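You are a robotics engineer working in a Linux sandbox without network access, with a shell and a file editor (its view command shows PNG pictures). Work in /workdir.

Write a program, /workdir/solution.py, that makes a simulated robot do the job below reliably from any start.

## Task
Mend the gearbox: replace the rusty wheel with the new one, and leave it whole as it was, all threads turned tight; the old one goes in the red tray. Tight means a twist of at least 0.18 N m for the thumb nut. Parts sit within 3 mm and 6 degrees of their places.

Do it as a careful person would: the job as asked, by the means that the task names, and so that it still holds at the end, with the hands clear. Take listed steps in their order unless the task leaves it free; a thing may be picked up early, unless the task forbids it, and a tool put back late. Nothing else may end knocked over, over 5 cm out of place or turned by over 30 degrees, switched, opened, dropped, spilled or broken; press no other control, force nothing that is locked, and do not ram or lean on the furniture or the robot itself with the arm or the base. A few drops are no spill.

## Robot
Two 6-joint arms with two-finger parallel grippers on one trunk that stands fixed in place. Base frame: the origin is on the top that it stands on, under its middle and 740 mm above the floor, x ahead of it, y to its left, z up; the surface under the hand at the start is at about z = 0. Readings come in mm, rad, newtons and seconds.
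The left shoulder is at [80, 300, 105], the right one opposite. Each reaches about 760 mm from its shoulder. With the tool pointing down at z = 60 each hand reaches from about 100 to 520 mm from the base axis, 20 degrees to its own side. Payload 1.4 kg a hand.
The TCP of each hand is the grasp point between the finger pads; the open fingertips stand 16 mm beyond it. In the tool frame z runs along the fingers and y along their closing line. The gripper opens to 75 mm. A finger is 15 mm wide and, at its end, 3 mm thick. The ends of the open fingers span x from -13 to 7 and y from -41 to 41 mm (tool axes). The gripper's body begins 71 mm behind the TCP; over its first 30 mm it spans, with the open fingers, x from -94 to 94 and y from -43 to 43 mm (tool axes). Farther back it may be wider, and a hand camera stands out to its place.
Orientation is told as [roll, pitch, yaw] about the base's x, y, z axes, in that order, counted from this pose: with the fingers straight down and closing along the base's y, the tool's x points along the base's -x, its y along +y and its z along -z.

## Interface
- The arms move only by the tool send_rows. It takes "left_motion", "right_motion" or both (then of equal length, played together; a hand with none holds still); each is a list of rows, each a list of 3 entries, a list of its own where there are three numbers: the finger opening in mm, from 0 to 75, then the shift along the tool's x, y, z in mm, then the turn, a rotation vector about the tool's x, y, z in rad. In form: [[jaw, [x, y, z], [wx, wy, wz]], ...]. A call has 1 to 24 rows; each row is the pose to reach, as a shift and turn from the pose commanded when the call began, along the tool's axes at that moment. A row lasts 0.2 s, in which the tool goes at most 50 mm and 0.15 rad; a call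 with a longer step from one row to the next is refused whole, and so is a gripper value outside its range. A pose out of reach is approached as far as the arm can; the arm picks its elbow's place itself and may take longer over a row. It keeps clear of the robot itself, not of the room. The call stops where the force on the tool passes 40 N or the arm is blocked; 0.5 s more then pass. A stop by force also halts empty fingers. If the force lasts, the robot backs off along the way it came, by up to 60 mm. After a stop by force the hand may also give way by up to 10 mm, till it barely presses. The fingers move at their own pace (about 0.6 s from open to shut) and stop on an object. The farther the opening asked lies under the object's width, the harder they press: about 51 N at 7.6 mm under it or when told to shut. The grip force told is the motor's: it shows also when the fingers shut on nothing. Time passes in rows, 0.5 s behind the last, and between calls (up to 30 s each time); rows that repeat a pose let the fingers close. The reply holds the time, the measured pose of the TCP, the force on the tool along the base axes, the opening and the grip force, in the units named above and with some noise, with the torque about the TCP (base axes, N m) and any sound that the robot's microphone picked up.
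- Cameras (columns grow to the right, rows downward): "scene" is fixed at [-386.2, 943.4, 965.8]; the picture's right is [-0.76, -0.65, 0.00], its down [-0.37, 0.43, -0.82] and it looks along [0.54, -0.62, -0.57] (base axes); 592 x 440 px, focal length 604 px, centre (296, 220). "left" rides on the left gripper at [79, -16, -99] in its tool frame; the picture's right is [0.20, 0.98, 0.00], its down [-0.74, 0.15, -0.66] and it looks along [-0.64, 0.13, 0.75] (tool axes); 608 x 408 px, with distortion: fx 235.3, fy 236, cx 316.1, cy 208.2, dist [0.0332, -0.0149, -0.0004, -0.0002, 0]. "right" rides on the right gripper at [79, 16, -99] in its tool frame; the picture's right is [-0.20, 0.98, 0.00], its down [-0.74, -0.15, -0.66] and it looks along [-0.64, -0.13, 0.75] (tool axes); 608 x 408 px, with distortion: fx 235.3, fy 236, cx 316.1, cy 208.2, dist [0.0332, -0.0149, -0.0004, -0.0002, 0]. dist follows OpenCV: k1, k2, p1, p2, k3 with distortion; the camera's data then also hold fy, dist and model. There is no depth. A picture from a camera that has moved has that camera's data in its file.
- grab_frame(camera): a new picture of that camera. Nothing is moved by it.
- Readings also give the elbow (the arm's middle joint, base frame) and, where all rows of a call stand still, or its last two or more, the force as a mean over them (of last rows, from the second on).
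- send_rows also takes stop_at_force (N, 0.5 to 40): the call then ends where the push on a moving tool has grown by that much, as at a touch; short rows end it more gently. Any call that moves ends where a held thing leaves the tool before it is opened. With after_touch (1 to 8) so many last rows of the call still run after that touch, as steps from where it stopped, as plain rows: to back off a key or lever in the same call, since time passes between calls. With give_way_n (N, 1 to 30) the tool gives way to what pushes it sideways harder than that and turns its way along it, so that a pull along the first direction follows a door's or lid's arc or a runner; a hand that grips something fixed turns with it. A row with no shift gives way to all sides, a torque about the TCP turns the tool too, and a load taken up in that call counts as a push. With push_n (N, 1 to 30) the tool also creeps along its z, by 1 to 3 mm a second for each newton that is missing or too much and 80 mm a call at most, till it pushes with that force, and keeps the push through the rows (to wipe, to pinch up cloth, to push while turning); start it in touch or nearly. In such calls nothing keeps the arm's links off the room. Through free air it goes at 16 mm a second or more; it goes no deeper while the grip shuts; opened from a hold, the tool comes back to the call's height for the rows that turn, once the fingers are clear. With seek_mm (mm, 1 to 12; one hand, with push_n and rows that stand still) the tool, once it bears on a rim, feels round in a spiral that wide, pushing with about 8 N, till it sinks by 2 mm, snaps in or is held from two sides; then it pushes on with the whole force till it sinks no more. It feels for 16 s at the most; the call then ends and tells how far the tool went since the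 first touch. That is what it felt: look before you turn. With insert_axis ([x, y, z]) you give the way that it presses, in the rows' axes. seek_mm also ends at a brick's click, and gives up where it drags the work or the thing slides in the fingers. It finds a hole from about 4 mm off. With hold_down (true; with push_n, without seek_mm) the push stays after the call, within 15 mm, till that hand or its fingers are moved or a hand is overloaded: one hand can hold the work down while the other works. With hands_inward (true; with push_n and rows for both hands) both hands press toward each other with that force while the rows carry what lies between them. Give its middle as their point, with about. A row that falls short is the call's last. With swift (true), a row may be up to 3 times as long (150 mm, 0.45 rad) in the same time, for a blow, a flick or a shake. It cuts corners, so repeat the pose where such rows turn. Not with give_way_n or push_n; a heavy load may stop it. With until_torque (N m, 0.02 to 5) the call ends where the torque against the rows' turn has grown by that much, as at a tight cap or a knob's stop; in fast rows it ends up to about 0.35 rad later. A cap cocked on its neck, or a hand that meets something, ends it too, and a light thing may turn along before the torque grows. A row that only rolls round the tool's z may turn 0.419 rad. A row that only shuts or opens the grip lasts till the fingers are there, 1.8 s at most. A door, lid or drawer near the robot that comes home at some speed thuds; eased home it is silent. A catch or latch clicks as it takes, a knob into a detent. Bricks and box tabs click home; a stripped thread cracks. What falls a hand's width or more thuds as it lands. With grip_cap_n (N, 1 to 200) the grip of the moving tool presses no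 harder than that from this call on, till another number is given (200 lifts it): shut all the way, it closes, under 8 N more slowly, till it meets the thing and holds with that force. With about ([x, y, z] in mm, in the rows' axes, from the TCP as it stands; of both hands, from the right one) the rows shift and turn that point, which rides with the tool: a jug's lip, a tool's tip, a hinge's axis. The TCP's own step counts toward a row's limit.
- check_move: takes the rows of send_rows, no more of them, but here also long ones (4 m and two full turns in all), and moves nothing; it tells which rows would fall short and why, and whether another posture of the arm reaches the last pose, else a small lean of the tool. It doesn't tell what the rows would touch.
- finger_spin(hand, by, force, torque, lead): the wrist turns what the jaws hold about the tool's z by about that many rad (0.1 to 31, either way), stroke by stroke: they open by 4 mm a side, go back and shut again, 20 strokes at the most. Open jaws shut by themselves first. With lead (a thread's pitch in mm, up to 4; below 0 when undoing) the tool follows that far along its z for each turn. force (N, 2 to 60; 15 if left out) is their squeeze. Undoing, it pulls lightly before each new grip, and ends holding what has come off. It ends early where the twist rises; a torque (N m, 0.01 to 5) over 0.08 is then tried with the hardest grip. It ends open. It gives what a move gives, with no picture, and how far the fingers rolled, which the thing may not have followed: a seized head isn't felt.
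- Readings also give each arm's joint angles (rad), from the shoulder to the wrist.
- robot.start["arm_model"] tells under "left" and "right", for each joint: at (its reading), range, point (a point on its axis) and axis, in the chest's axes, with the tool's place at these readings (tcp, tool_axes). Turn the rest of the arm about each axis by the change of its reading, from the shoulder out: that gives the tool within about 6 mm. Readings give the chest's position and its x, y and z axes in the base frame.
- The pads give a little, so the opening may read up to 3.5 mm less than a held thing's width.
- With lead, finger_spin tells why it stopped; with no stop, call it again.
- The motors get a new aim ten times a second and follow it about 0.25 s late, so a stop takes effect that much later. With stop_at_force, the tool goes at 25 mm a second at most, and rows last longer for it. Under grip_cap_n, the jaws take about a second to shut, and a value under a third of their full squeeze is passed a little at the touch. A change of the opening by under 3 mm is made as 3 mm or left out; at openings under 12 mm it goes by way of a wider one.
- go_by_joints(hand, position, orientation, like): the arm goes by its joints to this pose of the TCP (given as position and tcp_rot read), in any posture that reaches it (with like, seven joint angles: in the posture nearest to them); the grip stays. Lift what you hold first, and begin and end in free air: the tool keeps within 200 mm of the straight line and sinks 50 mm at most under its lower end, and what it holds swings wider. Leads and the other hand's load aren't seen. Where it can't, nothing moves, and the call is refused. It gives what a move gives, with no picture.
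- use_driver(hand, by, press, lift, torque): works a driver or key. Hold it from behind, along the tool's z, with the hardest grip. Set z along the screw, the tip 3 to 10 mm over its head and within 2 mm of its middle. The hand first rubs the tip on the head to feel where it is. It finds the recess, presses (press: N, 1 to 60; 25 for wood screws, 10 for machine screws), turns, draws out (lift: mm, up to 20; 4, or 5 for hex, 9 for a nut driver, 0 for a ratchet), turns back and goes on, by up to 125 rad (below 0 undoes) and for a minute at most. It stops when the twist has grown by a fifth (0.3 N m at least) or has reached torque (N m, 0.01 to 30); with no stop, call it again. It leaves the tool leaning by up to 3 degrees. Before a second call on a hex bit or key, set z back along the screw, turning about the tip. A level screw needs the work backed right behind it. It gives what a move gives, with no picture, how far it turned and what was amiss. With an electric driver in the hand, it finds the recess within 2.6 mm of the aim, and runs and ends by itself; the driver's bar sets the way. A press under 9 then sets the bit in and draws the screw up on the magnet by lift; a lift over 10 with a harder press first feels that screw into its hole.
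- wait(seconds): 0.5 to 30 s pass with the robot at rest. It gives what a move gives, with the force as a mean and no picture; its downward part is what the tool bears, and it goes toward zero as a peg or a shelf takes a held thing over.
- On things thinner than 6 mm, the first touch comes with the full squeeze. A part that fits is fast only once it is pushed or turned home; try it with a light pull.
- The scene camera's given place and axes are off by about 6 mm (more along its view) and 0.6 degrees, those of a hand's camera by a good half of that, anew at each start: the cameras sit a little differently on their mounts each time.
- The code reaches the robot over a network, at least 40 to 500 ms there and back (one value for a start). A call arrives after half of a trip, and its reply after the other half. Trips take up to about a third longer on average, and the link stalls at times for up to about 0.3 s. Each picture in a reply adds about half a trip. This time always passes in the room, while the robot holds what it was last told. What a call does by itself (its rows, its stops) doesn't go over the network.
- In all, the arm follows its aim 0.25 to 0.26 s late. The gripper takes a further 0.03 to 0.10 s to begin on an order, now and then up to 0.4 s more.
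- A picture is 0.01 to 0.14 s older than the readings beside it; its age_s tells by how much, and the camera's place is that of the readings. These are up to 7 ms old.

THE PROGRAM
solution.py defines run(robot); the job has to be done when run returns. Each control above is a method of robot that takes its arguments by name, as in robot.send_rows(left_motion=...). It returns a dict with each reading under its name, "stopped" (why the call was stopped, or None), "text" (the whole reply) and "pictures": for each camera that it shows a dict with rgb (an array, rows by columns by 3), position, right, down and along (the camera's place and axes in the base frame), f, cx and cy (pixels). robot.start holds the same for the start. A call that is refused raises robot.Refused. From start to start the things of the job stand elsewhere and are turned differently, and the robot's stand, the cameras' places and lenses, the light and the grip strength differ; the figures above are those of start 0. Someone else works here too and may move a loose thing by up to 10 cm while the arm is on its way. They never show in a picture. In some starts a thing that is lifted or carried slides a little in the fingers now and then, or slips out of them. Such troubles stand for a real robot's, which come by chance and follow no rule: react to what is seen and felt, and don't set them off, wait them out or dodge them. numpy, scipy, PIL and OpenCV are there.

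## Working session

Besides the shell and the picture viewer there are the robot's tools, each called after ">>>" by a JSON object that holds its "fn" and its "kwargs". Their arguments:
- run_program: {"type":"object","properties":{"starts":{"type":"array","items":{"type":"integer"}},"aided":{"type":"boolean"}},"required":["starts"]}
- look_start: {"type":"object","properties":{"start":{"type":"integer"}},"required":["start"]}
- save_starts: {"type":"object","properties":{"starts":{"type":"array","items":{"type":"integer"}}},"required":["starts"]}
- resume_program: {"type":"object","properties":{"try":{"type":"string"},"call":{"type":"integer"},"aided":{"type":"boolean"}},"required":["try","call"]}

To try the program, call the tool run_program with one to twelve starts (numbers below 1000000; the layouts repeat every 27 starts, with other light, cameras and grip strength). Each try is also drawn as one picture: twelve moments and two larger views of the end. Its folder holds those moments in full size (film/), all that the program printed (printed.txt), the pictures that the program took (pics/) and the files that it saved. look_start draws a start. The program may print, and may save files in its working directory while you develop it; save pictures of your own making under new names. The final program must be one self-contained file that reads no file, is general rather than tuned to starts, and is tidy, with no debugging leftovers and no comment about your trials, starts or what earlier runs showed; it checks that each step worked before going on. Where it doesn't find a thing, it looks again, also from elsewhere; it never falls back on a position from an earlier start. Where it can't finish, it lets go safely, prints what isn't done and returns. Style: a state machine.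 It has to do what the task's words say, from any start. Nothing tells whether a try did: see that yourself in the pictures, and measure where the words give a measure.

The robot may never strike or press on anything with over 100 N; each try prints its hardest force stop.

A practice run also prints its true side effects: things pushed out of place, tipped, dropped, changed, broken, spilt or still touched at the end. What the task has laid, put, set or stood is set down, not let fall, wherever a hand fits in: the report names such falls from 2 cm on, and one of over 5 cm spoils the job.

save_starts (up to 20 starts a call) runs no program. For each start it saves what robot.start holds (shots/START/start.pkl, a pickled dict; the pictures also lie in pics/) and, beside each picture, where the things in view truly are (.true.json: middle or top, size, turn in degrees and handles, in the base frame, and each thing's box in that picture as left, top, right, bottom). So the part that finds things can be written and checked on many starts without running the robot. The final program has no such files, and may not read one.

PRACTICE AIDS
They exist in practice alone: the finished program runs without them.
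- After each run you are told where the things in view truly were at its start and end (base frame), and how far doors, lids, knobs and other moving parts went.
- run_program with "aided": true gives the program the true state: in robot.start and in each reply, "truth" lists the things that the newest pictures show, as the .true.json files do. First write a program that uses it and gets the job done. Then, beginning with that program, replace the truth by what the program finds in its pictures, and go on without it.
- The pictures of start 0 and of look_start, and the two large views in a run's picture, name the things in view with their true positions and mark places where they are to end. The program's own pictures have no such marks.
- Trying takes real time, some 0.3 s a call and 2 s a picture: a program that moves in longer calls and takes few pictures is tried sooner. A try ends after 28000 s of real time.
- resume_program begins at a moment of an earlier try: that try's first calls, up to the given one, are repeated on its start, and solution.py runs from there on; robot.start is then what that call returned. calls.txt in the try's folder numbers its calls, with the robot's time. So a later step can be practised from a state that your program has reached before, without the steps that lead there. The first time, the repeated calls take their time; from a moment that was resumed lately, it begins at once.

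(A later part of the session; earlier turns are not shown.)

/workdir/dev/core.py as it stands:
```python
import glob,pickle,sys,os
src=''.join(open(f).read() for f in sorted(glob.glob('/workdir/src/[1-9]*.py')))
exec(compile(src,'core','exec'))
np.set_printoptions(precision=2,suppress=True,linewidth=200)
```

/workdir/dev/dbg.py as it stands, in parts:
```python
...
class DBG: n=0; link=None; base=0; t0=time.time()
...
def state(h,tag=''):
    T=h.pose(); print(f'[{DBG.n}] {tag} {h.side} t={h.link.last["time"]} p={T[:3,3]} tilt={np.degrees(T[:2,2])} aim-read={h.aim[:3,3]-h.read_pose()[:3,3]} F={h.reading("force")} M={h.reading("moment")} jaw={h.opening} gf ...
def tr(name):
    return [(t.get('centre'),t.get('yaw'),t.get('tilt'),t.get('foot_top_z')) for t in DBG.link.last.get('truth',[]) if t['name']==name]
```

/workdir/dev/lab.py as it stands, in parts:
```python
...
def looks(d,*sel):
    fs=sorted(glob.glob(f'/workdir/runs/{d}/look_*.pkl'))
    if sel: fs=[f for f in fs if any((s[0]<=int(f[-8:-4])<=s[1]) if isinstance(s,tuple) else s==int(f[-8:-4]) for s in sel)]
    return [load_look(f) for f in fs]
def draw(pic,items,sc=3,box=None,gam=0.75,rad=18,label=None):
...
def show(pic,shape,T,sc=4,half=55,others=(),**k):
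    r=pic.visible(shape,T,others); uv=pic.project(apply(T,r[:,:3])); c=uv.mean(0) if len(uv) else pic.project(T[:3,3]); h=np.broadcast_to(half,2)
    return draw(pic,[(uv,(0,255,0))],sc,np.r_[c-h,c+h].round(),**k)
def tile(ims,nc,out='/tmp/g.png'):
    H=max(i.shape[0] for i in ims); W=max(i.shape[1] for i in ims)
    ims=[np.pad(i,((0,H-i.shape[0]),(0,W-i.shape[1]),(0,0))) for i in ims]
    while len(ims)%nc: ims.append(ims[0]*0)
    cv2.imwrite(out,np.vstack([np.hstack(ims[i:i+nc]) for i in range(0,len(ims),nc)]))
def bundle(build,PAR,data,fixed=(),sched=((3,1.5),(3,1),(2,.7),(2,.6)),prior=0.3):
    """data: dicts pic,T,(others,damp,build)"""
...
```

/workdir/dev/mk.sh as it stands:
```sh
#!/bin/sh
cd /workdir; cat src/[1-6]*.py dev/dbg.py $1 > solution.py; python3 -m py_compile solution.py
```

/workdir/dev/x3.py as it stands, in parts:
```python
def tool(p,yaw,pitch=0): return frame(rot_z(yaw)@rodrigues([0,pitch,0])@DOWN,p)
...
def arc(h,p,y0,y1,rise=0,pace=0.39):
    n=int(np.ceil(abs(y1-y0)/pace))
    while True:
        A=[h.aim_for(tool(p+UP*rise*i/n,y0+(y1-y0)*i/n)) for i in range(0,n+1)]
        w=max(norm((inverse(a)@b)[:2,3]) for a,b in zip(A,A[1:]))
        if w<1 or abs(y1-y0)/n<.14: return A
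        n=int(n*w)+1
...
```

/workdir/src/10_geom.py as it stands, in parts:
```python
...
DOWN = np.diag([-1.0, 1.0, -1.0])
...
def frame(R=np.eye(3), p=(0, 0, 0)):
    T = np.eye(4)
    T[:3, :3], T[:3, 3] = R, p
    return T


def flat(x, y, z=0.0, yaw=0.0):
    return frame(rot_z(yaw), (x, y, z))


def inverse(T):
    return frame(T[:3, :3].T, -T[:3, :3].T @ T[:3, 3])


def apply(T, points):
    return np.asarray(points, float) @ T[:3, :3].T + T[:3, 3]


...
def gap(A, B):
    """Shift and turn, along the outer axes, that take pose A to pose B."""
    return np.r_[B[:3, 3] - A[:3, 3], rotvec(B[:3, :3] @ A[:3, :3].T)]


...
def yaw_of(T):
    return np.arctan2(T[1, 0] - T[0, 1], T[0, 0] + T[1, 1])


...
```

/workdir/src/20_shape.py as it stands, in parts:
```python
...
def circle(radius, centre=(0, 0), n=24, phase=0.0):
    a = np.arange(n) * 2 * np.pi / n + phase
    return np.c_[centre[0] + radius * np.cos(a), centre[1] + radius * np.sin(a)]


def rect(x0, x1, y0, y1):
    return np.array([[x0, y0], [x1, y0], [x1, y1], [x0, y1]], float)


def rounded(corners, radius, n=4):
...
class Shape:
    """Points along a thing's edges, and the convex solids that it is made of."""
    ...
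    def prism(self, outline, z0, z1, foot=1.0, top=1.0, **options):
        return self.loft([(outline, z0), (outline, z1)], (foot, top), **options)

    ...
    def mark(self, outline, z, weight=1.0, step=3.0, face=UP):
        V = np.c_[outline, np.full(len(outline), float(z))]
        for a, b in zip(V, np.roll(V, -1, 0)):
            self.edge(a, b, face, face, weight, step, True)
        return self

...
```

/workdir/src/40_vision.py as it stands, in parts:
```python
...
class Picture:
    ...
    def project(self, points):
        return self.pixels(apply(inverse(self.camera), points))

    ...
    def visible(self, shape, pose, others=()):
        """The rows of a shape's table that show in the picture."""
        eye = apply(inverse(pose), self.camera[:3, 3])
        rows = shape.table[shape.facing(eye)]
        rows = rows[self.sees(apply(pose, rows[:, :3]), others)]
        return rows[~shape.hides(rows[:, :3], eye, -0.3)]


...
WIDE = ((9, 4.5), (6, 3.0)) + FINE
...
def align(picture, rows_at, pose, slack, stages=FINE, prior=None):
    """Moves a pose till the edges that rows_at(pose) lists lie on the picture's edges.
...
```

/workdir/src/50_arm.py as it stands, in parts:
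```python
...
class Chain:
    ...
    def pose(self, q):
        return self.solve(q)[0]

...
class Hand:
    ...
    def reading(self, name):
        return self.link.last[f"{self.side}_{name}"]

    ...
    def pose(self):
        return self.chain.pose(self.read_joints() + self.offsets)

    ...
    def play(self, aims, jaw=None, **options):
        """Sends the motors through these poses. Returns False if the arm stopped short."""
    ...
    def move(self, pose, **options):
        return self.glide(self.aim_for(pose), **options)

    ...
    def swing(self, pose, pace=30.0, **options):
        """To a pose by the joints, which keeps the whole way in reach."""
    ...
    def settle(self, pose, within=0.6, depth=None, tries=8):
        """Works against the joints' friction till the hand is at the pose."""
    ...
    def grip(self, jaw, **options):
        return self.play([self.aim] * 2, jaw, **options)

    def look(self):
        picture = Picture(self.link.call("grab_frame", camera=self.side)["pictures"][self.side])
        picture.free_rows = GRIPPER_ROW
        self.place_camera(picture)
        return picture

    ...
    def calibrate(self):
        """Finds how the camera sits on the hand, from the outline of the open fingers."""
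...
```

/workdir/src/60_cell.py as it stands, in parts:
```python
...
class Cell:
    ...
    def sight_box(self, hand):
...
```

View /tmp/g.png

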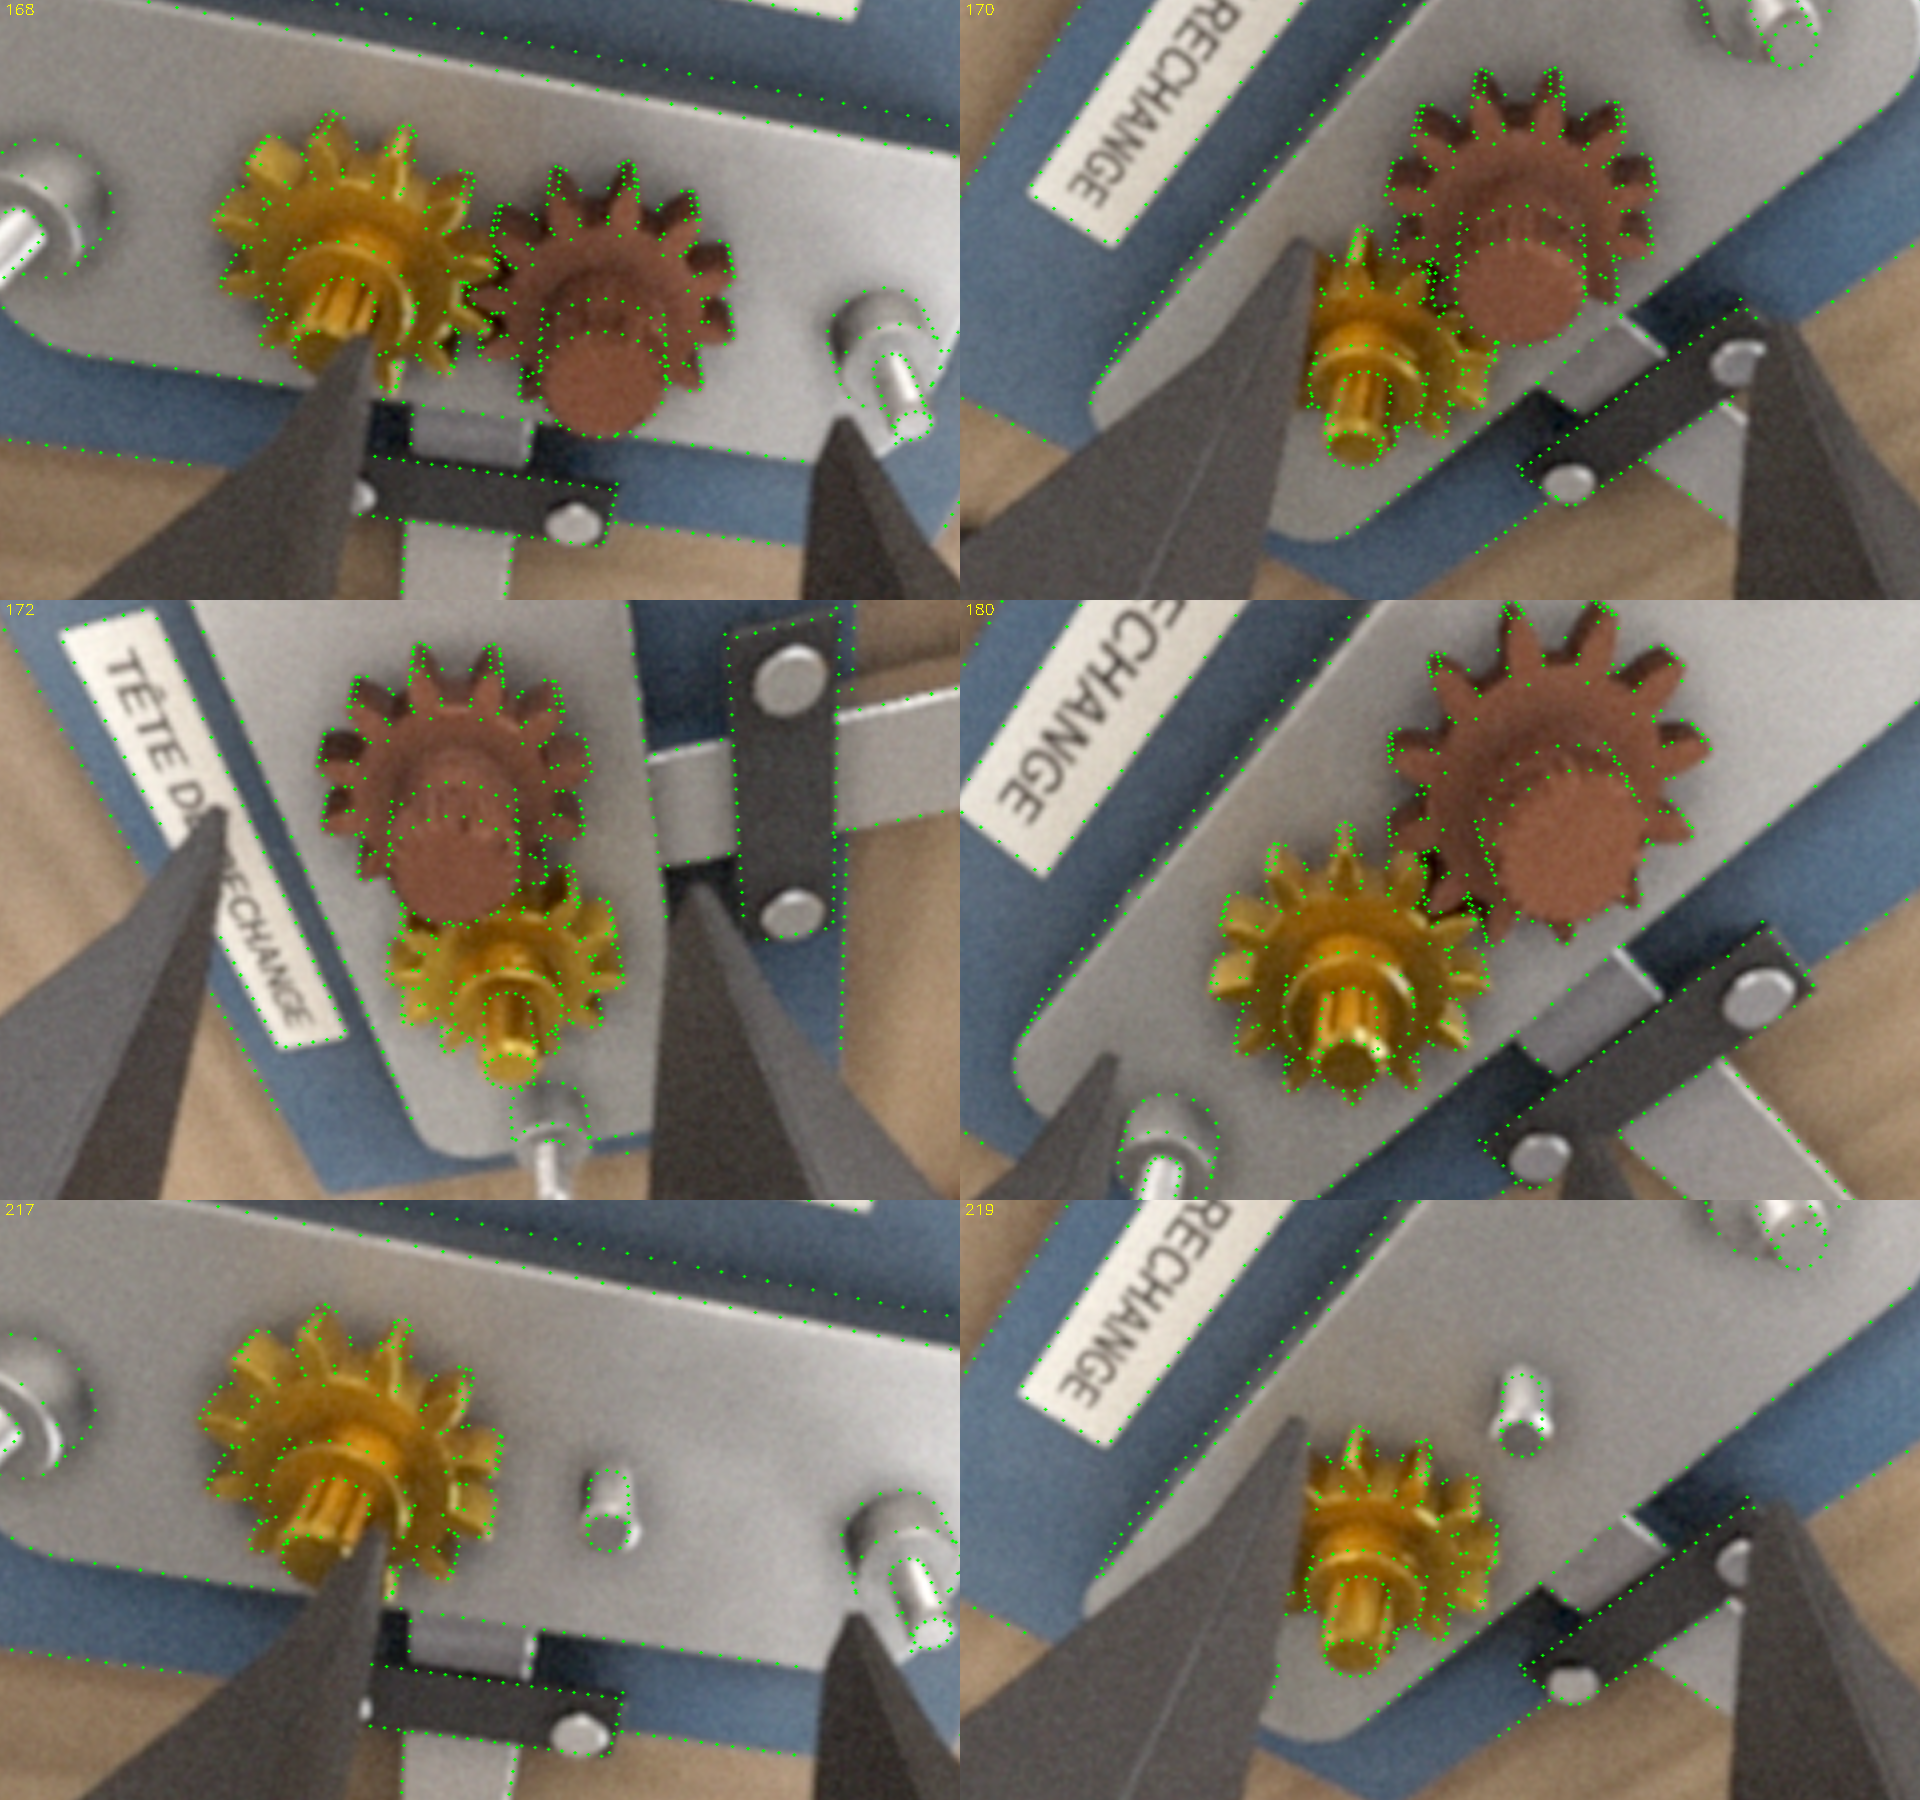

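```bash
cd /workdir && cat > /tmp/a.py <<'EOF'
exec(open('/workdir/dev/lab.py').read())
PAR=dict(h1=5,h2=5,h3=11.5,h4=11.5,u1=-74,u2=74,u3=-21.2,u4=21.2,kr=8.9,kz=19.4,ku=-21.2,kv=-26,sr=4,sz=21.7,t=3.9,v1=22,v0=-38.2,vl=-15.3,vr=-16.5,ul=-35.3,ur=-7.3,cr=7.3,hv=0)
def build(p):
    s=Shape()
    outline = [(-90.1, p['vl']), (p['ul'], p['v0']), (p['ur'], p['v0']), (90.1, p['vr']), (90.1, p['v1']), (-90.1, p['v1'])]
    s.prism(rounded(outline, p['cr'], 3), 0, p['t'], foot=0.5, step=4)
    s.prism(circle(p['kr'], (p['ku'], p['kv']), 16), p['t'], p['kz'],step=30)
    s.prism(circle(p['sr'], (p['ku'], p['kv']), 12), p['kz'], p['sz'], foot=0,step=30)
    for k in '1234': s.mark(circle(p['h'+k],(p['u'+k],p['hv']),16),p['t'],step=30)
    return s
data=[]; S=build(PAR)
L=looks('014_start0',137,141,143,145,148,158,161,163)
held=inverse(L[0].tool)@L[0].D['extra']['box']@flat(0,0,42)
for p in L:
    T=p.tool@held if p.n<160 else T
    T,q=align(p,lambda T:p.visible(S,T),T,[10]*3+[.1]*3,WIDE); data.append(dict(pic=p,T=T)); print(p.n,q,gap(held,inverse(p.tool)@T))
PAR=bundle(build,PAR,data,sched=((3,2),(3,1.5),(3,1),(2,.7),(2,.6)))
ims=[show(d['pic'],build(PAR),d['T'],3,(160,60)) for d in data[::2]]
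# studs
P2=dict(rl=4,rr=4,zl=57,zr=57,tl=3.2,tr=3.2,pr=9.2,pz=42,ar=4,az=42,at=3,az2=43)
def b2(p):
    s=Shape()
    s.prism(rect(-119.5, 119.5, -74.4, 74.4), 0, 10.6, foot=0.5, step=4)
    s.mark(rect(-55.3, 55.3, -65.3, -46.9), 10.6, step=4)
    s.prism(rounded(rect(-89.8, 89.8, -33.8, 33.8), 13), 10.6, 27.4, foot=0.3, step=4)
    for x,k in((-74,'l'),(74,'r')):
        s.prism(circle(p['pr'],(x,0),16),28,p['pz'],step=30); s.prism(circle(p['r'+k],(x,0),12),p['pz'],p['z'+k],step=30,top=0.01,foot=0.01);  s.mark(circle(p['t'+k],(x,0),12),58,step=30)
    return s
data=[]
for p in looks('014_start0',(166,201),(215,231)):
    d=dict(pic=p,T=p.D['extra']['box']); S=b2(P2)
    d['T'],q=align(p,lambda T:p.visible(S,T),d['T'],[10]*3+[.1]*3,WIDE); data.append(d)
P2=bundle(b2,P2,data,sched=((3,2),(3,1.5),(3,1),(2,.7),(2,.6)))
def ends(d):
    p=d['pic']; r=p.visible(b2(P2),d['T']); uv=p.project(apply(d['T'],r[:,:3]))
    return np.hstack([cv2.resize(draw(p,[(uv,(0,255,0))],8,np.r_[c-30,c+30].round()),(480,360)) for c in p.project(apply(d['T'],[[74,0,48],[-74,0,48]]))])
ims+=[ends(data[i]) for i in (7,8,12,13)]
tile(ims,2)
EOF
python3 /tmp/a.py
```

```text
137 0.5497894967662811 [ 0.07  0.38 -0.48  0.   -0.02  0.  ]
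141 0.60098244751822 [ 0.02  0.44 -0.2   0.   -0.01  0.  ]
143 0.6084541806213688 [ 0.08  0.4  -0.26  0.   -0.01  0.  ]
145 0.5947829252524897 [ 0.07  0.35 -0.24  0.   -0.01  0.  ]
148 0.6800858534259576 [ 0.06  0.34 -0.36  0.   -0.    0.  ]
158 0.6284714474955996 [-1.76 -0.15 -5.48  0.03 -0.15 -0.  ]
161 0.5647500827757487 [  2.84 -11.01   3.2    0.11  -0.12   0.05]
163 0.7011192913126221 [-0.29 -0.95 77.67  0.06 -0.14  0.06]
3 2 rms 0.525 q 0.768
3 1.5 rms 0.449 q 0.748
3 1 rms 0.338 q 0.717
2 0.7 rms 0.277 q 0.684
2 0.6 rms 0.259 q 0.666
{'h1': 4.36, 'h2': 4.5, 'h3': 11.05, 'h4': 11.12, 'u1': -74.01, 'u2': 74.04, 'u3': -21.25, 'u4': 21.26, 'kr': 8.8, 'kz': 19.52, 'ku': -21.42, 'kv': -25.82, 'sr': 4.31, 'sz': 22.14, 't': 4.22, 'v1': 21.61, 'v0': -37.95, 'vl': -15.27, 'vr': -16.45, 'ul': -35.38, 'ur': -6.85, 'cr': 7.26, 'hv': -0.12}
3 2 rms 0.575 q 0.674
3 1.5 rms 0.52 q 0.655
3 1 rms 0.444 q 0.616
2 0.7 rms 0.381 q 0.565
2 0.6 rms 0.351 q 0.539
{'rl': 3.89, 'rr': 4.01, 'zl': 56.92, 'zr': 56.81, 'tl': 3.07, 'tr': 3.05, 'pr': 9.28, 'pz': 41.03, 'ar': 4.0, 'az': 42.0, 'at': 3.0, 'az2': 43.0}
```

View /tmp/g.png

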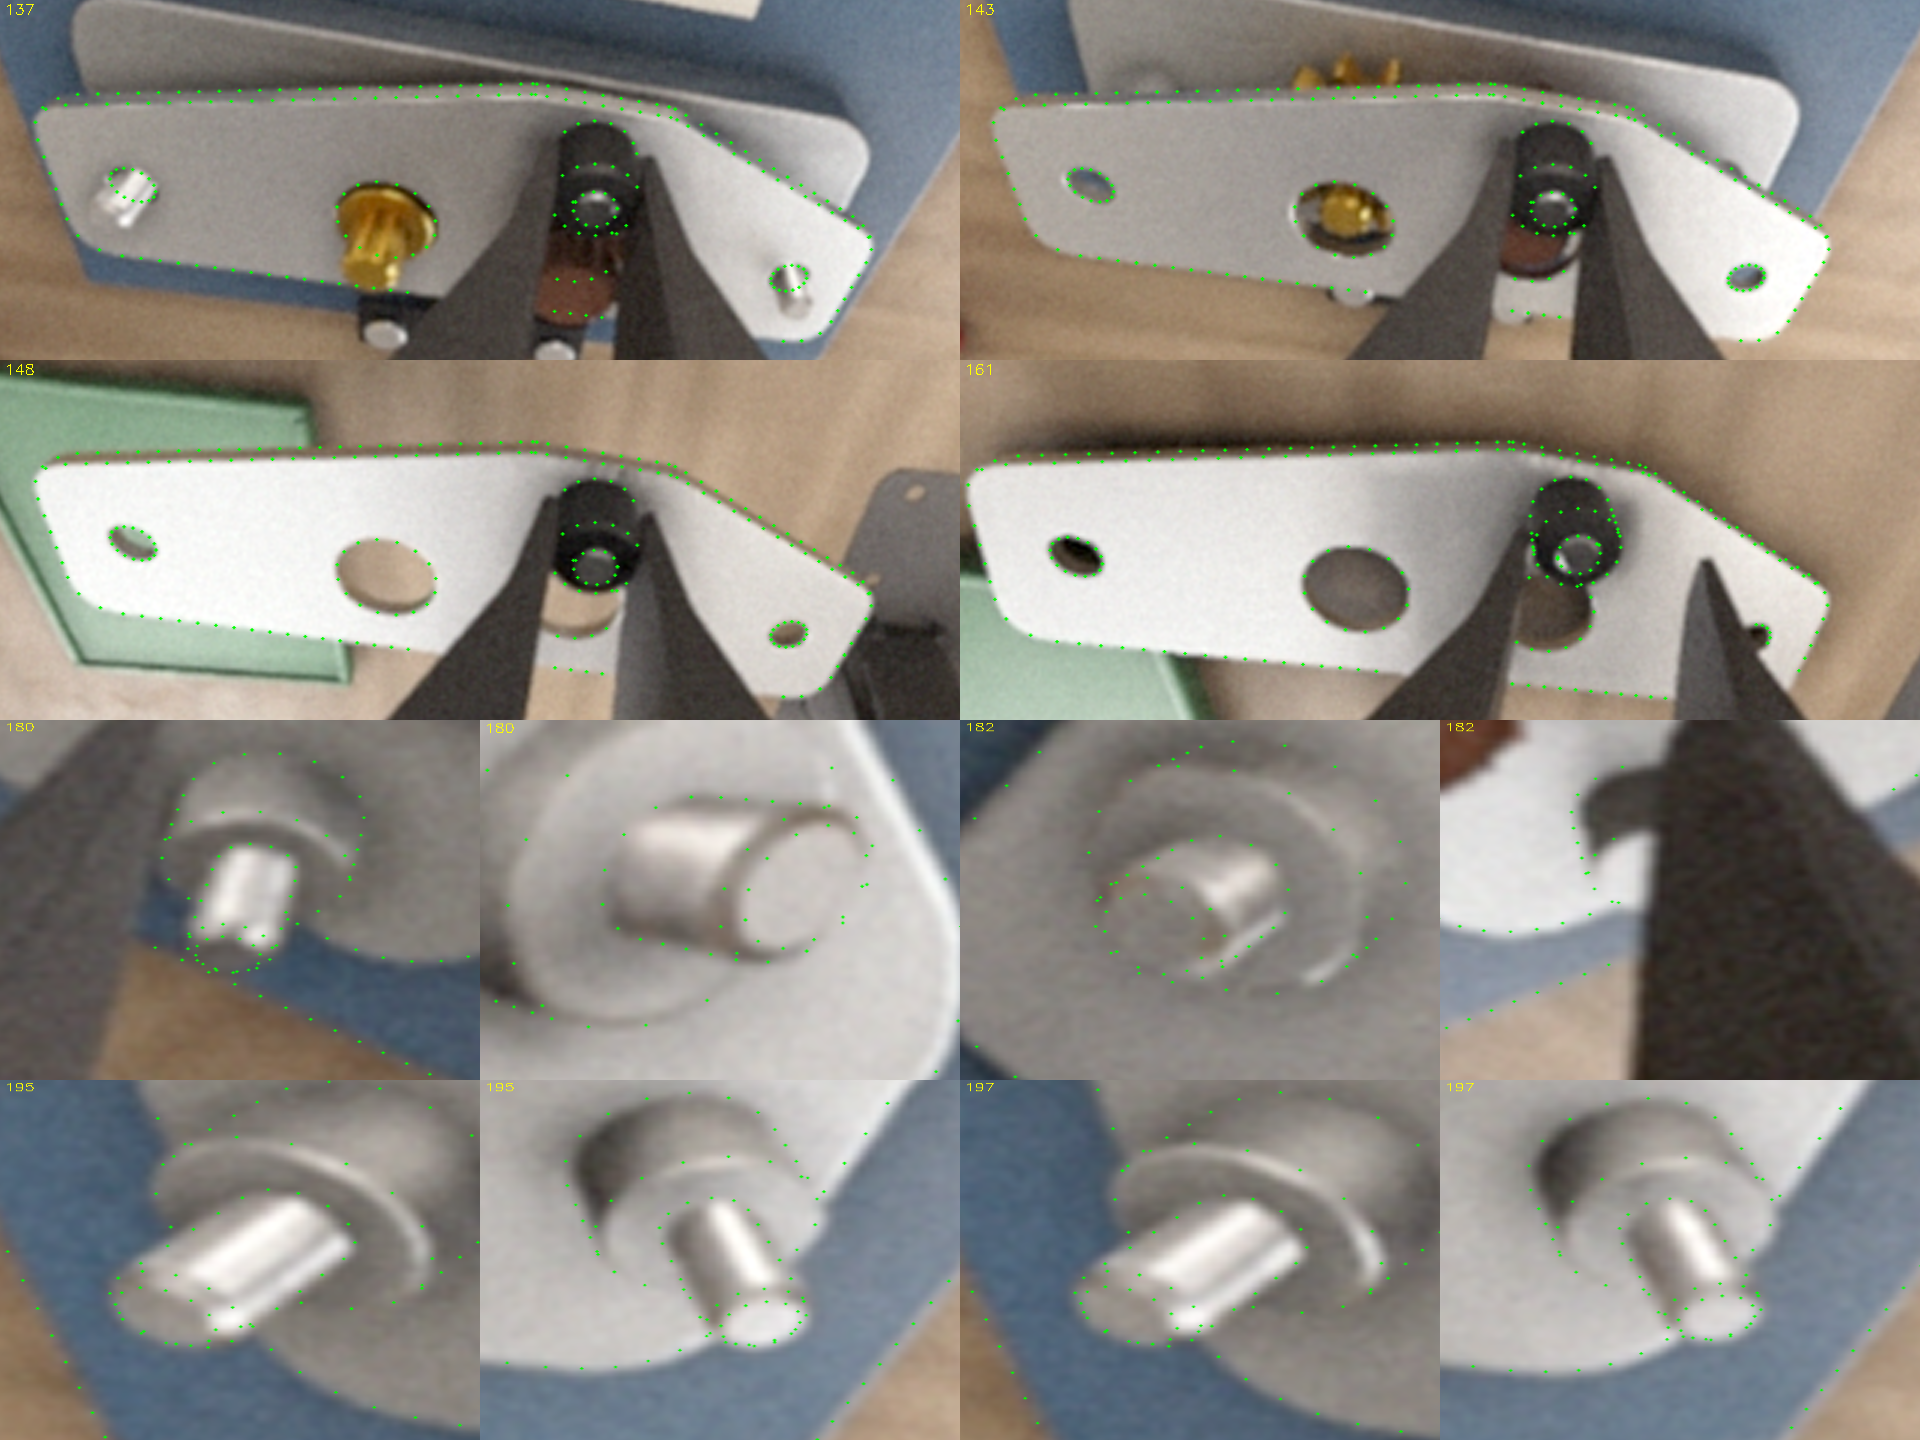

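```bash
cd /workdir && sed -n '1,12p' dev/x3.py > dev/x5.py && cat >> dev/x5.py <<'EOF'
def run(robot):
    c=Cell(robot); L,R=c.left,c.right
    DBG.extra=lambda: dict(box=c.box)
    wx=[t for t in robot.start['truth'] if t['name']=='gearbox housing'][0]['centre'][0]; mode={251:0,236:1,206:2,199:3}[int(wx)]
    h=L; h.calibrate(); h.swing(tool([260,190,165],-1.2,-.15)); c.sight_box(h)
    by=-0.9
    h.swing(tool(apply(c.box,[-74,0,125]),by),jaw=42); c.sight_box(h)
    for z in (90,90,66):
        T=tool(apply(c.box,[-74,0,z]),by); h.move(T); h.settle(T,0.8); c.sight_box(h)
    p=apply(c.box,[-74,0,65.5]); Y=[by]
    def go(d,pace=.39,**k):
        A=arc(h,p,Y[0],Y[0]+d,0,pace); ok=h.play(A[1:]+A[-1:]*k.pop('rest',0),**k); Y[0]+=d
        act=yaw_of(h.pose()@frame(DOWN.T)); 
        if not ok: Y[0]=act
        return f'{Y[0]:.3f}/{act:.3f}/{h.reading("moment")[2]:.2f}'
    h.grip(0); h.look(); print(tr('thumb nut'))
    if mode==0:
        print('loosen',*[go(.03) for k in range(14)]); print(go(.4))
        for j in range(6):
            print('tighten',*[go(-.04) for k in range(10)]); h.look(); print(tr('thumb nut'),tr('gearbox housing'),h.opening)
    else:
        print('loosen',go(1.6,.1)); h.look(); print(tr('thumb nut'))
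        if mode==1: h.grip(40); h.grip(0,grip_cap_n=12); state(h); print('fast',go(-3.2,rest=2)); state(h)
        if mode==2: print('until',go(-2.3,.1,until_torque=.15)); state(h)
        if mode==3: print('until',go(-2.3,.05,until_torque=.15)); state(h)
        h.look(); print(tr('thumb nut'),tr('gearbox housing'),h.opening)
        h.grip(40,grip_cap_n=200); go(0.8); h.grip(0)
        if mode==3: print('loosen',*[go(.02) for k in range(20)])
        else: print('more',*[go(-.02) for k in range(20)])
        h.look(); print(tr('thumb nut'),tr('gearbox housing'),h.opening)
EOF
sh dev/mk.sh dev/x5.py
```

```text
(no output)
```

>>> {"fn": "run_program", "kwargs": {"starts": [0,1,2,3], "aided": true}}

```text
start 0: the program ran to its end; ended at 89 s after 102 calls; force stops 0; side effects: oh nut0 is still touched; picture: runs/015_start0/film.png
truly, at the start (base frame, mm): gearbox housing middle [251.0, -32.0, 29.0], turned -91.0 degrees; new wheel middle [442.0, 218.0, 17.0], turned 31.0 degrees; gear cover middle [205.0, -31.0, 53.0], turned -91.0 degrees; thumb nut middle [215.0, 43.0, 55.0], turned -91.0 degrees; thumb nut middle [212.0, -105.0, 55.0], turned -91.0 degrees; crank middle [263.0, -54.0, 76.0], turned -76.0 degrees; rusty wheel middle [214.0, -10.0, 45.0], turned -91.0 degrees; scrap top [333.0, -290.0, 4.0], turned -62.0 degrees; red tray middle [333.0, -290.0, 16.0], turned -62.0 degrees; green parts tray middle [340.0, 260.0, 6.0], turned -90.0 degrees; opener leaflet middle [599.0, 339.0, 133.0], turned -91.0 degrees; yellow t-shirt middle [568.0, -33.0, 38.0], its own corners (two of the hem, then the upper outer ends) [[653.0, -44.0, 2.0], [563.0, -60.0, 2.0], [550.0, 67.0, 1.0], [625.0, -108.0, 2.0]], the middle of its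 top edge [479.0, 27.0, 1.0], 17% lying open
truly, at the end (base frame, mm): gearbox housing middle [251.0, -32.0, 29.0], turned -91.0 degrees; brass gear middle [213.0, -53.0, 46.0], turned -76.0 degrees; new wheel middle [442.0, 218.0, 17.0], turned 31.0 degrees; gear cover middle [205.0, -31.0, 53.0], turned -91.0 degrees; thumb nut middle [215.0, 43.0, 55.0], turned -135.0 degrees; thumb nut middle [212.0, -105.0, 55.0], turned -91.0 degrees; crank middle [263.0, -54.0, 76.0], turned -76.0 degrees; rusty wheel middle [214.0, -10.0, 45.0], turned -91.0 degrees; scrap top [333.0, -290.0, 4.0], turned -62.0 degrees; red tray middle [333.0, -290.0, 16.0], turned -62.0 degrees; green parts tray middle [340.0, 260.0, 6.0], turned -90.0 degrees; yellow t-shirt middle [568.0, -33.0, 38.0], its own corners (two of the hem, then the upper outer ends) [[653.0, -44.0, 2.0], [563.0, -60.0, 2.0], [550.0, 67.0, 1.0], [625.0, -108.0, 2.0]], the middle of its top edge [479.0, 27.0, 1.0], 17% lying open
.47
[([215.0, 43.0, 55.0], -91.0, 0, [46.0, 64.0]), ([212.0, -105.0, 55.0], -91.0, 0, [46.0, 63.0])]
loosen -0.870/-0.887/-0.12 -0.840/-0.861/-0.09 -0.810/-0.825/-0.12 -0.780/-0.794/-0.11 -0.750/-0.762/-0.09 -0.720/-0.743/-0.04 -0.690/-0.707/-0.05 -0.660/-0.672/-0.04 -0.630/-0.639/-0.06 -0.600/-0.620/-0.04 -0.570/-0.578/-0.08 -0.540/-0.557/-0.05 -0.510/-0.522/-0.08 -0.480/-0.488/-0.08
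-0.080/-0.098/-0.04
tighten -0.120/-0.107/0.04 -0.160/-0.145/0.10 -0.200/-0.182/0.10 -0.240/-0.216/0.05 -0.280/-0.255/0.04 -0.320/-0.301/0.08 -0.360/-0.342/0.09 -0.400/-0.381/0.04 -0.440/-0.419/0.10 -0.480/-0.461/0.09
[([215.0, 43.0, 55.0], -67.0, 0, [47.0, 64.0]), ([212.0, -105.0, 55.0], -91.0, 0, [46.0, 63.0])] [([251.0, -32.0, 29.0], -91.0, 0, [0.0, 58.0])] 28.3
tighten -0.520/-0.503/0.07 -0.560/-0.542/0.03 -0.600/-0.585/0.08 -0.640/-0.624/0.04 -0.680/-0.662/0.10 -0.720/-0.701/0.06 -0.760/-0.749/0.13 -0.800/-0.783/0.08 -0.840/-0.820/0.06 -0.880/-0.860/0.12
[([215.0, 43.0, 55.0], -91.0, 0, [46.0, 64.0]), ([212.0, -105.0, 55.0], -91.0, 0, [46.0, 63.0])] [([251.0, -32.0, 29.0], -91.0, 0, [0.0, 58.0])] 28.3
tighten -0.920/-0.896/0.13 -0.960/-0.931/0.16 -1.000/-0.971/0.20 -1.040/-1.004/0.19 -1.080/-1.044/0.19 -1.120/-1.086/0.21 -1.160/-1.123/0.22 -1.200/-1.153/0.31 -1.240/-1.195/0.33 -1.280/-1.226/0.35
[([215.0, 43.0, 55.0], -112.0, 0, [46.0, 63.0]), ([212.0, -105.0, 55.0], -91.0, 0, [46.0, 63.0])] [([251.0, -32.0, 29.0], -91.0, 0, [0.0, 58.0])] 28.3
tighten -1.320/-1.263/0.37 -1.360/-1.301/0.44 -1.400/-1.330/0.47 -1.440/-1.369/0.49 -1.480/-1.406/0.53 -1.520/-1.440/0.59 -1.560/-1.474/0.58 -1.600/-1.511/0.66 -1.640/-1.545/0.68 -1.680/-1.583/0.74
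[([215.0, 43.0, 55.0], -131.0, 0, [46.0, 63.0]), ([212.0, -105.0, 55.0], -91.0, 0, [46.0, 63.0])] [([251.0, -32.0, 29.0], -91.0, 0, [0.0, 58.0])] 28.3
tighten -1.720/-1.622/0.69 -1.760/-1.672/0.72 -1.800/-1.716/0.58 -1.840/-1.767/0.56 -1.880/-1.811/0.52 -1.920/-1.858/0.48 -1.960/-1.904/0.34 -2.000/-1.958/0.27 -2.040/-1.996/0.28 -2.080/-2.023/0.52
[([215.0, 43.0, 55.0], -132.0, 0, [46.0, 63.0]), ([212.0, -105.0, 55.0], -91.0, 0, [46.0, 63.0])] [([251.0, -32.0, 29.0], -91.0, 0, [0.0, 58.0])] 28.0
tighten -2.120/-2.056/0.46 -2.160/-2.078/0.72 -2.200/-2.108/0.64 -2.240/-2.145/0.84 -2.280/-2.186/0.77 -2.320/-2.237/0.65 -2.360/-2.283/0.68 -2.400/-2.323/0.55 -2.440/-2.365/0.56 -2.480/-2.424/0.47
[([215.0, 43.0, 55.0], -135.0, 0, [46.0, 63.0]), ([212.0, -105.0, 55.0], -91.0, 0, [46.0, 63.0])] [([251.0, -32.0, 29.0], -91.0, 0, [0.0, 58.0])] 28.7

start 1: the program ran to its end; ended at 48 s after 46 calls; force stops 0; side effects: oh nut0 is still touched; picture: runs/015_start1/film.png
truly, at the start (base frame, mm): gearbox housing middle [236.0, 12.0, 29.0], turned -99.0 degrees; new wheel middle [312.0, 289.0, 27.0], turned 37.0 degrees; gear cover middle [191.0, 20.0, 53.0], turned -99.0 degrees; thumb nut middle [211.0, 91.0, 55.0], turned -99.0 degrees; thumb nut middle [188.0, -55.0, 55.0], turned -99.0 degrees; crank middle [245.0, -11.0, 76.0], turned -84.0 degrees; rusty wheel middle [203.0, 39.0, 45.0], turned -99.0 degrees; scrap top [379.0, -348.0, 4.0], turned -66.0 degrees; green parts tray middle [342.0, 300.0, 6.0], turned -70.0 degrees; red tray middle [379.0, -348.0, 16.0], turned -66.0 degrees; opener leaflet middle [581.0, 321.0, 133.0], turned -100.0 degrees; yellow t-shirt middle [568.0, -33.0, 38.0], its own corners (two of the hem, then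 the upper outer ends) [[653.0, -44.0, 2.0], [563.0, -60.0, 2.0], [550.0, 67.0, 1.0], [625.0, -108.0, 2.0]], the middle of its top edge [479.0, 27.0, 1.0], 17% lying open; grey parts tray middle [555.0, 413.0, -275.0], turned -90.0 degrees
truly, at the end (base frame, mm): gearbox housing middle [236.0, 12.0, 29.0], turned -99.0 degrees; brass gear middle [196.0, -3.0, 46.0], turned -84.0 degrees; new wheel middle [312.0, 289.0, 27.0], turned 37.0 degrees; gear cover middle [191.0, 20.0, 53.0], turned -99.0 degrees; thumb nut middle [211.0, 91.0, 55.0], turned -130.0 degrees; crank middle [245.0, -11.0, 76.0], turned -84.0 degrees; rusty wheel middle [203.0, 39.0, 45.0], turned -99.0 degrees; scrap top [379.0, -348.0, 4.0], turned -66.0 degrees; red tray middle [379.0, -348.0, 16.0], turned -66.0 degrees; green parts tray middle [342.0, 300.0, 6.0], turned -70.0 degrees; yellow t-shirt middle [568.0, -33.0, 38.0], its own corners (two of the hem, then the upper outer ends) [[653.0, -44.0, 2.0], [563.0, -60.0, 2.0], [550.0, 67.0, 1.0], [625.0, -108.0, 2.0]], the middle of its top edge [479.0, 27.0, 1.0], 17% lying open; opener leaflet middle [581.0, 321.0, 133.0], turned -100.0 degrees
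   sight left share 0.66 moved [-6.42  4.33 -1.99] [0.7  1.06 0.09] box [203.83  16.63] -96.63
   sight left share 0.65 moved [-3.87  3.73 -0.84] [ 0.08  0.42 -2.06] box [194.22  20.12] -99.07
   sight left share 0.65 moved [-0.26 -0.17 -0.51] [ 0.18 -0.1  -0.42] box [194.39  20.26] -99.24
   sight left share 0.65 moved [ 0.19 -0.37  0.15] [-0.04 -0.01  0.02] box [194.61  20.14] -99.3
   sight left share 0.62 moved [0.12 0.44 0.02] [ 0.04  0.07 -0.07] box [194.44  20.21] -99.37
[([211.0, 91.0, 55.0], -99.0, 0, [46.0, 64.0]), ([188.0, -55.0, 55.0], -99.0, 0, [46.0, 63.0])]
loosen 0.700/0.685/-0.04
[([211.0, 91.0, 55.0], -8.0, 0, [47.0, 64.0]), ([188.0, -55.0, 55.0], -99.0, 0, [46.0, 63.0])]
[20]  left t=24.4 p=[206.11  93.51  65.56] tilt=[-0.18  0.22] aim-read=[ 0.47 -0.29  0.05] F=[0.7, -0.7, 0.8] M=[0.18, 0.09, -0.01] jaw=28.6 gf=13.9
fast -2.500/-2.465/0.23
[21]  left t=27.2 p=[205.63  92.    65.78] tilt=[-0.46 -0.57] aim-read=[ 0.94  1.26 -0.17] F=[1.0, -2.9, 2.9] M=[0.03, -0.02, 0.23] jaw=28.9 gf=10.4
[([211.0, 91.0, 55.0], -121.0, 0, [46.0, 63.0]), ([187.0, -55.0, 55.0], -99.0, 0, [46.0, 63.0])] [([236.0, 12.0, 29.0], -99.0, 0, [0.0, 58.0])] 28.9
more -1.720/-1.711/0.03 -1.740/-1.715/0.10 -1.760/-1.719/0.26 -1.780/-1.729/0.40 -1.800/-1.749/0.43 -1.820/-1.770/0.33 -1.840/-1.794/0.32 -1.860/-1.809/0.25 -1.880/-1.834/0.30 -1.900/-1.846/0.35 -1.920/-1.863/0.49 -1.940/-1.880/0.40 -1.960/-1.898/0.49 -1.980/-1.914/0.44 -2.000/-1.937/0.48 -2.020/-1.950/0.47 -2.040/-1.975/0.50 -2.060/-1.994/0.55 -2.080/-2.012/0.42 -2.100/-2.026/0.49
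[([211.0, 91.0, 55.0], -130.0, 0, [46.0, 63.0]), ([187.0, -55.0, 55.0], -99.0, 0, [46.0, 63.0])] [([236.0, 12.0, 29.0], -99.0, 0, [0.0, 58.0])] 28.1

start 2: the program ran to its end; ended at 49 s after 49 calls; force stops 0; side effects: oh nut0 is still touched; picture: runs/015_start2/film.png
truly, at the start (base frame, mm): gearbox housing middle [206.0, -7.0, 29.0], turned -107.0 degrees; new wheel middle [217.0, 217.0, 17.0], turned 59.0 degrees; gear cover middle [163.0, 6.0, 53.0], turned -107.0 degrees; thumb nut middle [191.0, 74.0, 55.0], turned -107.0 degrees; thumb nut middle [149.0, -67.0, 55.0], turned -107.0 degrees; crank middle [212.0, -32.0, 76.0], turned -92.0 degrees; rusty wheel middle [176.0, 24.0, 45.0], turned -107.0 degrees; scrap top [450.0, -321.0, 4.0], turned -106.0 degrees; green parts tray middle [372.0, 300.0, 6.0], turned -119.0 degrees; red tray middle [450.0, -321.0, 16.0], turned -106.0 degrees; opener leaflet middle [574.0, 364.0, 133.0], turned -91.0 degrees; yellow t-shirt middle [568.0, -33.0, 38.0], its own corners (two of the hem, then the upper outer ends) [[653.0, -44.0, 2.0], [563.0, -60.0, 2.0], [550.0, 67.0, 1.0], [625.0, -108.0, 2.0]], the middle of its top edge [479.0, 27.0, 1.0], 17% lying open
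truly, at the end (base frame, mm): gearbox housing middle [206.0, -7.0, 29.0], turned -107.0 degrees; brass gear middle [164.0, -17.0, 46.0], turned -92.0 degrees; new wheel middle [217.0, 217.0, 17.0], turned 59.0 degrees; gear cover middle [163.0, 6.0, 53.0], turned -107.0 degrees; thumb nut middle [191.0, 74.0, 55.0], turned -135.0 degrees; thumb nut middle [149.0, -67.0, 55.0], turned -107.0 degrees; crank middle [212.0, -32.0, 76.0], turned -92.0 degrees; rusty wheel middle [176.0, 24.0, 45.0], turned -107.0 degrees; scrap top [450.0, -321.0, 4.0], turned -106.0 degrees; red tray middle [450.0, -321.0, 16.0], turned -106.0 degrees; green parts tray middle [372.0, 300.0, 6.0], turned -119.0 degrees; yellow t-shirt middle [568.0, -33.0, 38.0], its own corners (two of the hem, then the upper outer ends) [[653.0, -44.0, 2.0], [563.0, -60.0, 2.0], [550.0, 67.0, 1.0], [625.0, -108.0, 2.0]], the middle of its top edge [479.0, 27.0, 1.0], 17% lying open
   sight left share 0.62 moved [ 9.72  7.21 -6.32] [ 1.32 -1.61 -0.04] box [170.41  11.53] -108.5
   sight left share 0.58 moved [ 4.35 -0.59 -1.66] [ 0.27 -0.32  2.56] box [177.68   6.82] -106.16
   sight left share 0.60 moved [0.05 0.48 0.24] [-0.03 -0.06  0.06] box [177.58   6.8 ] -106.02
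   sight left share 0.59 moved [-0.07  0.18 -0.23] [0.07 0.1  0.  ] box [177.11   6.92] -106.09
   sight left share 0.58 moved [-0.11  0.01  0.09] [-0.    0.02 -0.1 ] box [176.71   7.08] -106.17
[([191.0, 74.0, 55.0], -107.0, 0, [46.0, 64.0]), ([149.0, -67.0, 55.0], -107.0, 0, [46.0, 63.0])]
loosen 0.700/0.692/-0.08
[([191.0, 74.0, 55.0], -15.0, 0, [47.0, 64.0]), ([149.0, -67.0, 55.0], -107.0, 0, [46.0, 63.0])]
   [24] send_rows: stopped in row 19 (left hand): the torque grew by the amount asked; the commanded pose is now the measured one
until -1.106/-1.106/-0.06
[24]  left t=29.4 p=[197.43  76.58  65.87] tilt=[-0.25 -0.74] aim-read=[0. 0. 0.] F=[-0.2, 0.1, -0.2] M=[0.02, 0.15, -0.06] jaw=28.6 gf=59.4
[([191.0, 74.0, 55.0], -117.0, 0, [46.0, 63.0]), ([149.0, -67.0, 55.0], -107.0, 0, [46.0, 63.0])] [([206.0, -7.0, 29.0], -107.0, 0, [0.0, 58.0])] 28.6
more -0.326/-0.301/0.16 -0.346/-0.308/0.17 -0.366/-0.317/0.16 -0.386/-0.336/0.25 -0.406/-0.352/0.22 -0.426/-0.373/0.26 -0.446/-0.388/0.28 -0.466/-0.404/0.29 -0.486/-0.422/0.30 -0.506/-0.439/0.35 -0.526/-0.461/0.43 -0.546/-0.477/0.30 -0.566/-0.495/0.45 -0.586/-0.516/0.44 -0.606/-0.535/0.42 -0.626/-0.554/0.39 -0.646/-0.573/0.39 -0.666/-0.593/0.42 -0.686/-0.607/0.45 -0.706/-0.622/0.52
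[([191.0, 74.0, 55.0], -135.0, 0, [46.0, 63.0]), ([149.0, -67.0, 55.0], -107.0, 0, [46.0, 63.0])] [([206.0, -7.0, 29.0], -107.0, 0, [0.0, 58.0])] 28.4

start 3: the program ran to its end; ended at 56 s after 46 calls; force stops 0; side effects: oh nut0 is still touched; picture: runs/015_start3/film.png
truly, at the start (base frame, mm): gearbox housing middle [199.0, 5.0, 29.0], turned -93.0 degrees; new wheel middle [231.0, 279.0, 17.0], turned 75.0 degrees; gear cover middle [154.0, 7.0, 53.0], turned -93.0 degrees; thumb nut middle [165.0, 80.0, 55.0], turned -93.0 degrees; thumb nut middle [159.0, -68.0, 55.0], turned -93.0 degrees; crank middle [211.0, -18.0, 76.0], turned -78.0 degrees; rusty wheel middle [163.0, 28.0, 45.0], turned -93.0 degrees; scrap top [386.0, -212.0, 4.0], turned -95.0 degrees; green parts tray middle [366.0, 285.0, 6.0], turned -95.0 degrees; red tray middle [386.0, -212.0, 16.0], turned -95.0 degrees; opener leaflet middle [593.0, 373.0, 133.0], turned -84.0 degrees; yellow t-shirt middle [568.0, -33.0, 38.0], its own corners (two of the hem, then the upper outer ends) [[653.0, -44.0, 2.0], [563.0, -60.0, 2.0], [550.0, 67.0, 1.0], [625.0, -108.0, 2.0]], the middle of its top edge [479.0, 27.0, 1.0], 17% lying open
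truly, at the end (base frame, mm): gearbox housing middle [199.0, 5.0, 29.0], turned -93.0 degrees; new wheel middle [231.0, 279.0, 17.0], turned 75.0 degrees; gear cover middle [154.0, 7.0, 53.0], turned -93.0 degrees; thumb nut middle [165.0, 80.0, 55.0], turned -86.0 degrees; thumb nut middle [159.0, -68.0, 55.0], turned -93.0 degrees; crank middle [211.0, -18.0, 76.0], turned -78.0 degrees; rusty wheel middle [163.0, 28.0, 45.0], turned -93.0 degrees; scrap top [386.0, -212.0, 4.0], turned -95.0 degrees; red tray middle [386.0, -212.0, 16.0], turned -95.0 degrees; green parts tray middle [366.0, 285.0, 6.0], turned -95.0 degrees; yellow t-shirt middle [568.0, -33.0, 38.0], its own corners (two of the hem, then the upper outer ends) [[653.0, -44.0, 2.0], [563.0, -60.0, 2.0], [550.0, 67.0, 1.0], [625.0, -108.0, 2.0]], the middle of its top edge [479.0, 27.0, 1.0], 17% lying open
   sight left share 0.67 moved [ 11.22 -18.16   8.85] [-3.15 -1.76 -0.31] box [174.63   3.51] -91.96
   sight left share 0.65 moved [-2.75 -1.99 -0.97] [-0.16  0.42 -0.7 ] box [172.47   3.39] -92.71
   sight left share 0.66 moved [-0.58  0.42 -0.13] [ 0.11 -0.05 -0.11] box [172.96   3.25] -92.6
   sight left share 0.65 moved [ 0.15 -0.66  0.18] [-0.05 -0.02  0.04] box [173.36   3.1 ] -92.57
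   sight left share 0.62 moved [ 0.92  0.74 -0.35] [0.17 0.   0.05] box [173.23   3.18] -92.61
[([165.0, 80.0, 55.0], -93.0, 0, [46.0, 64.0]), ([159.0, -68.0, 55.0], -93.0, 0, [46.0, 63.0])]
loosen 0.700/0.684/-0.09
[([165.0, 80.0, 55.0], -3.0, 0, [47.0, 64.0]), ([159.0, -68.0, 55.0], -93.0, 0, [46.0, 63.0])]
   [21] send_rows: stopped in row 14 (left hand): the torque grew by the amount asked; the commanded pose is now the measured one
until -1.125/-1.125/-0.07
[21]  left t=34.4 p=[175.93  76.74  65.26] tilt=[-0.23 -0.36] aim-read=[0. 0. 0.] F=[1.4, -1.0, -1.1] M=[0.14, 0.19, -0.07] jaw=28.1 gf=53.0
[([165.0, 80.0, 55.0], -107.0, 0, [46.0, 63.0]), ([159.0, -68.0, 55.0], -93.0, 0, [46.0, 63.0])] [([199.0, 5.0, 29.0], -93.0, 0, [0.0, 58.0])] 28.1
loosen -0.305/-0.320/-0.07 -0.285/-0.312/-0.22 -0.265/-0.292/-0.17 -0.245/-0.271/-0.19 -0.225/-0.252/-0.15 -0.205/-0.219/-0.21 -0.185/-0.207/-0.16 -0.165/-0.183/-0.19 -0.145/-0.159/-0.16 -0.125/-0.146/-0.10 -0.105/-0.129/-0.11 -0.085/-0.099/-0.06 -0.065/-0.075/-0.08 -0.045/-0.054/-0.11 -0.025/-0.042/-0.07 -0.005/-0.016/-0.07 0.015/-0.002/-0.07 0.035/0.025/-0.06 0.055/0.041/-0.10 0.075/0.067/-0.08
[([165.0, 80.0, 55.0], -86.0, 0, [47.0, 64.0]), ([159.0, -68.0, 55.0], -93.0, 0, [46.0, 63.0])] [([199.0, 5.0, 29.0], -93.0, 0, [0.0, 58.0])] 28.7
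```

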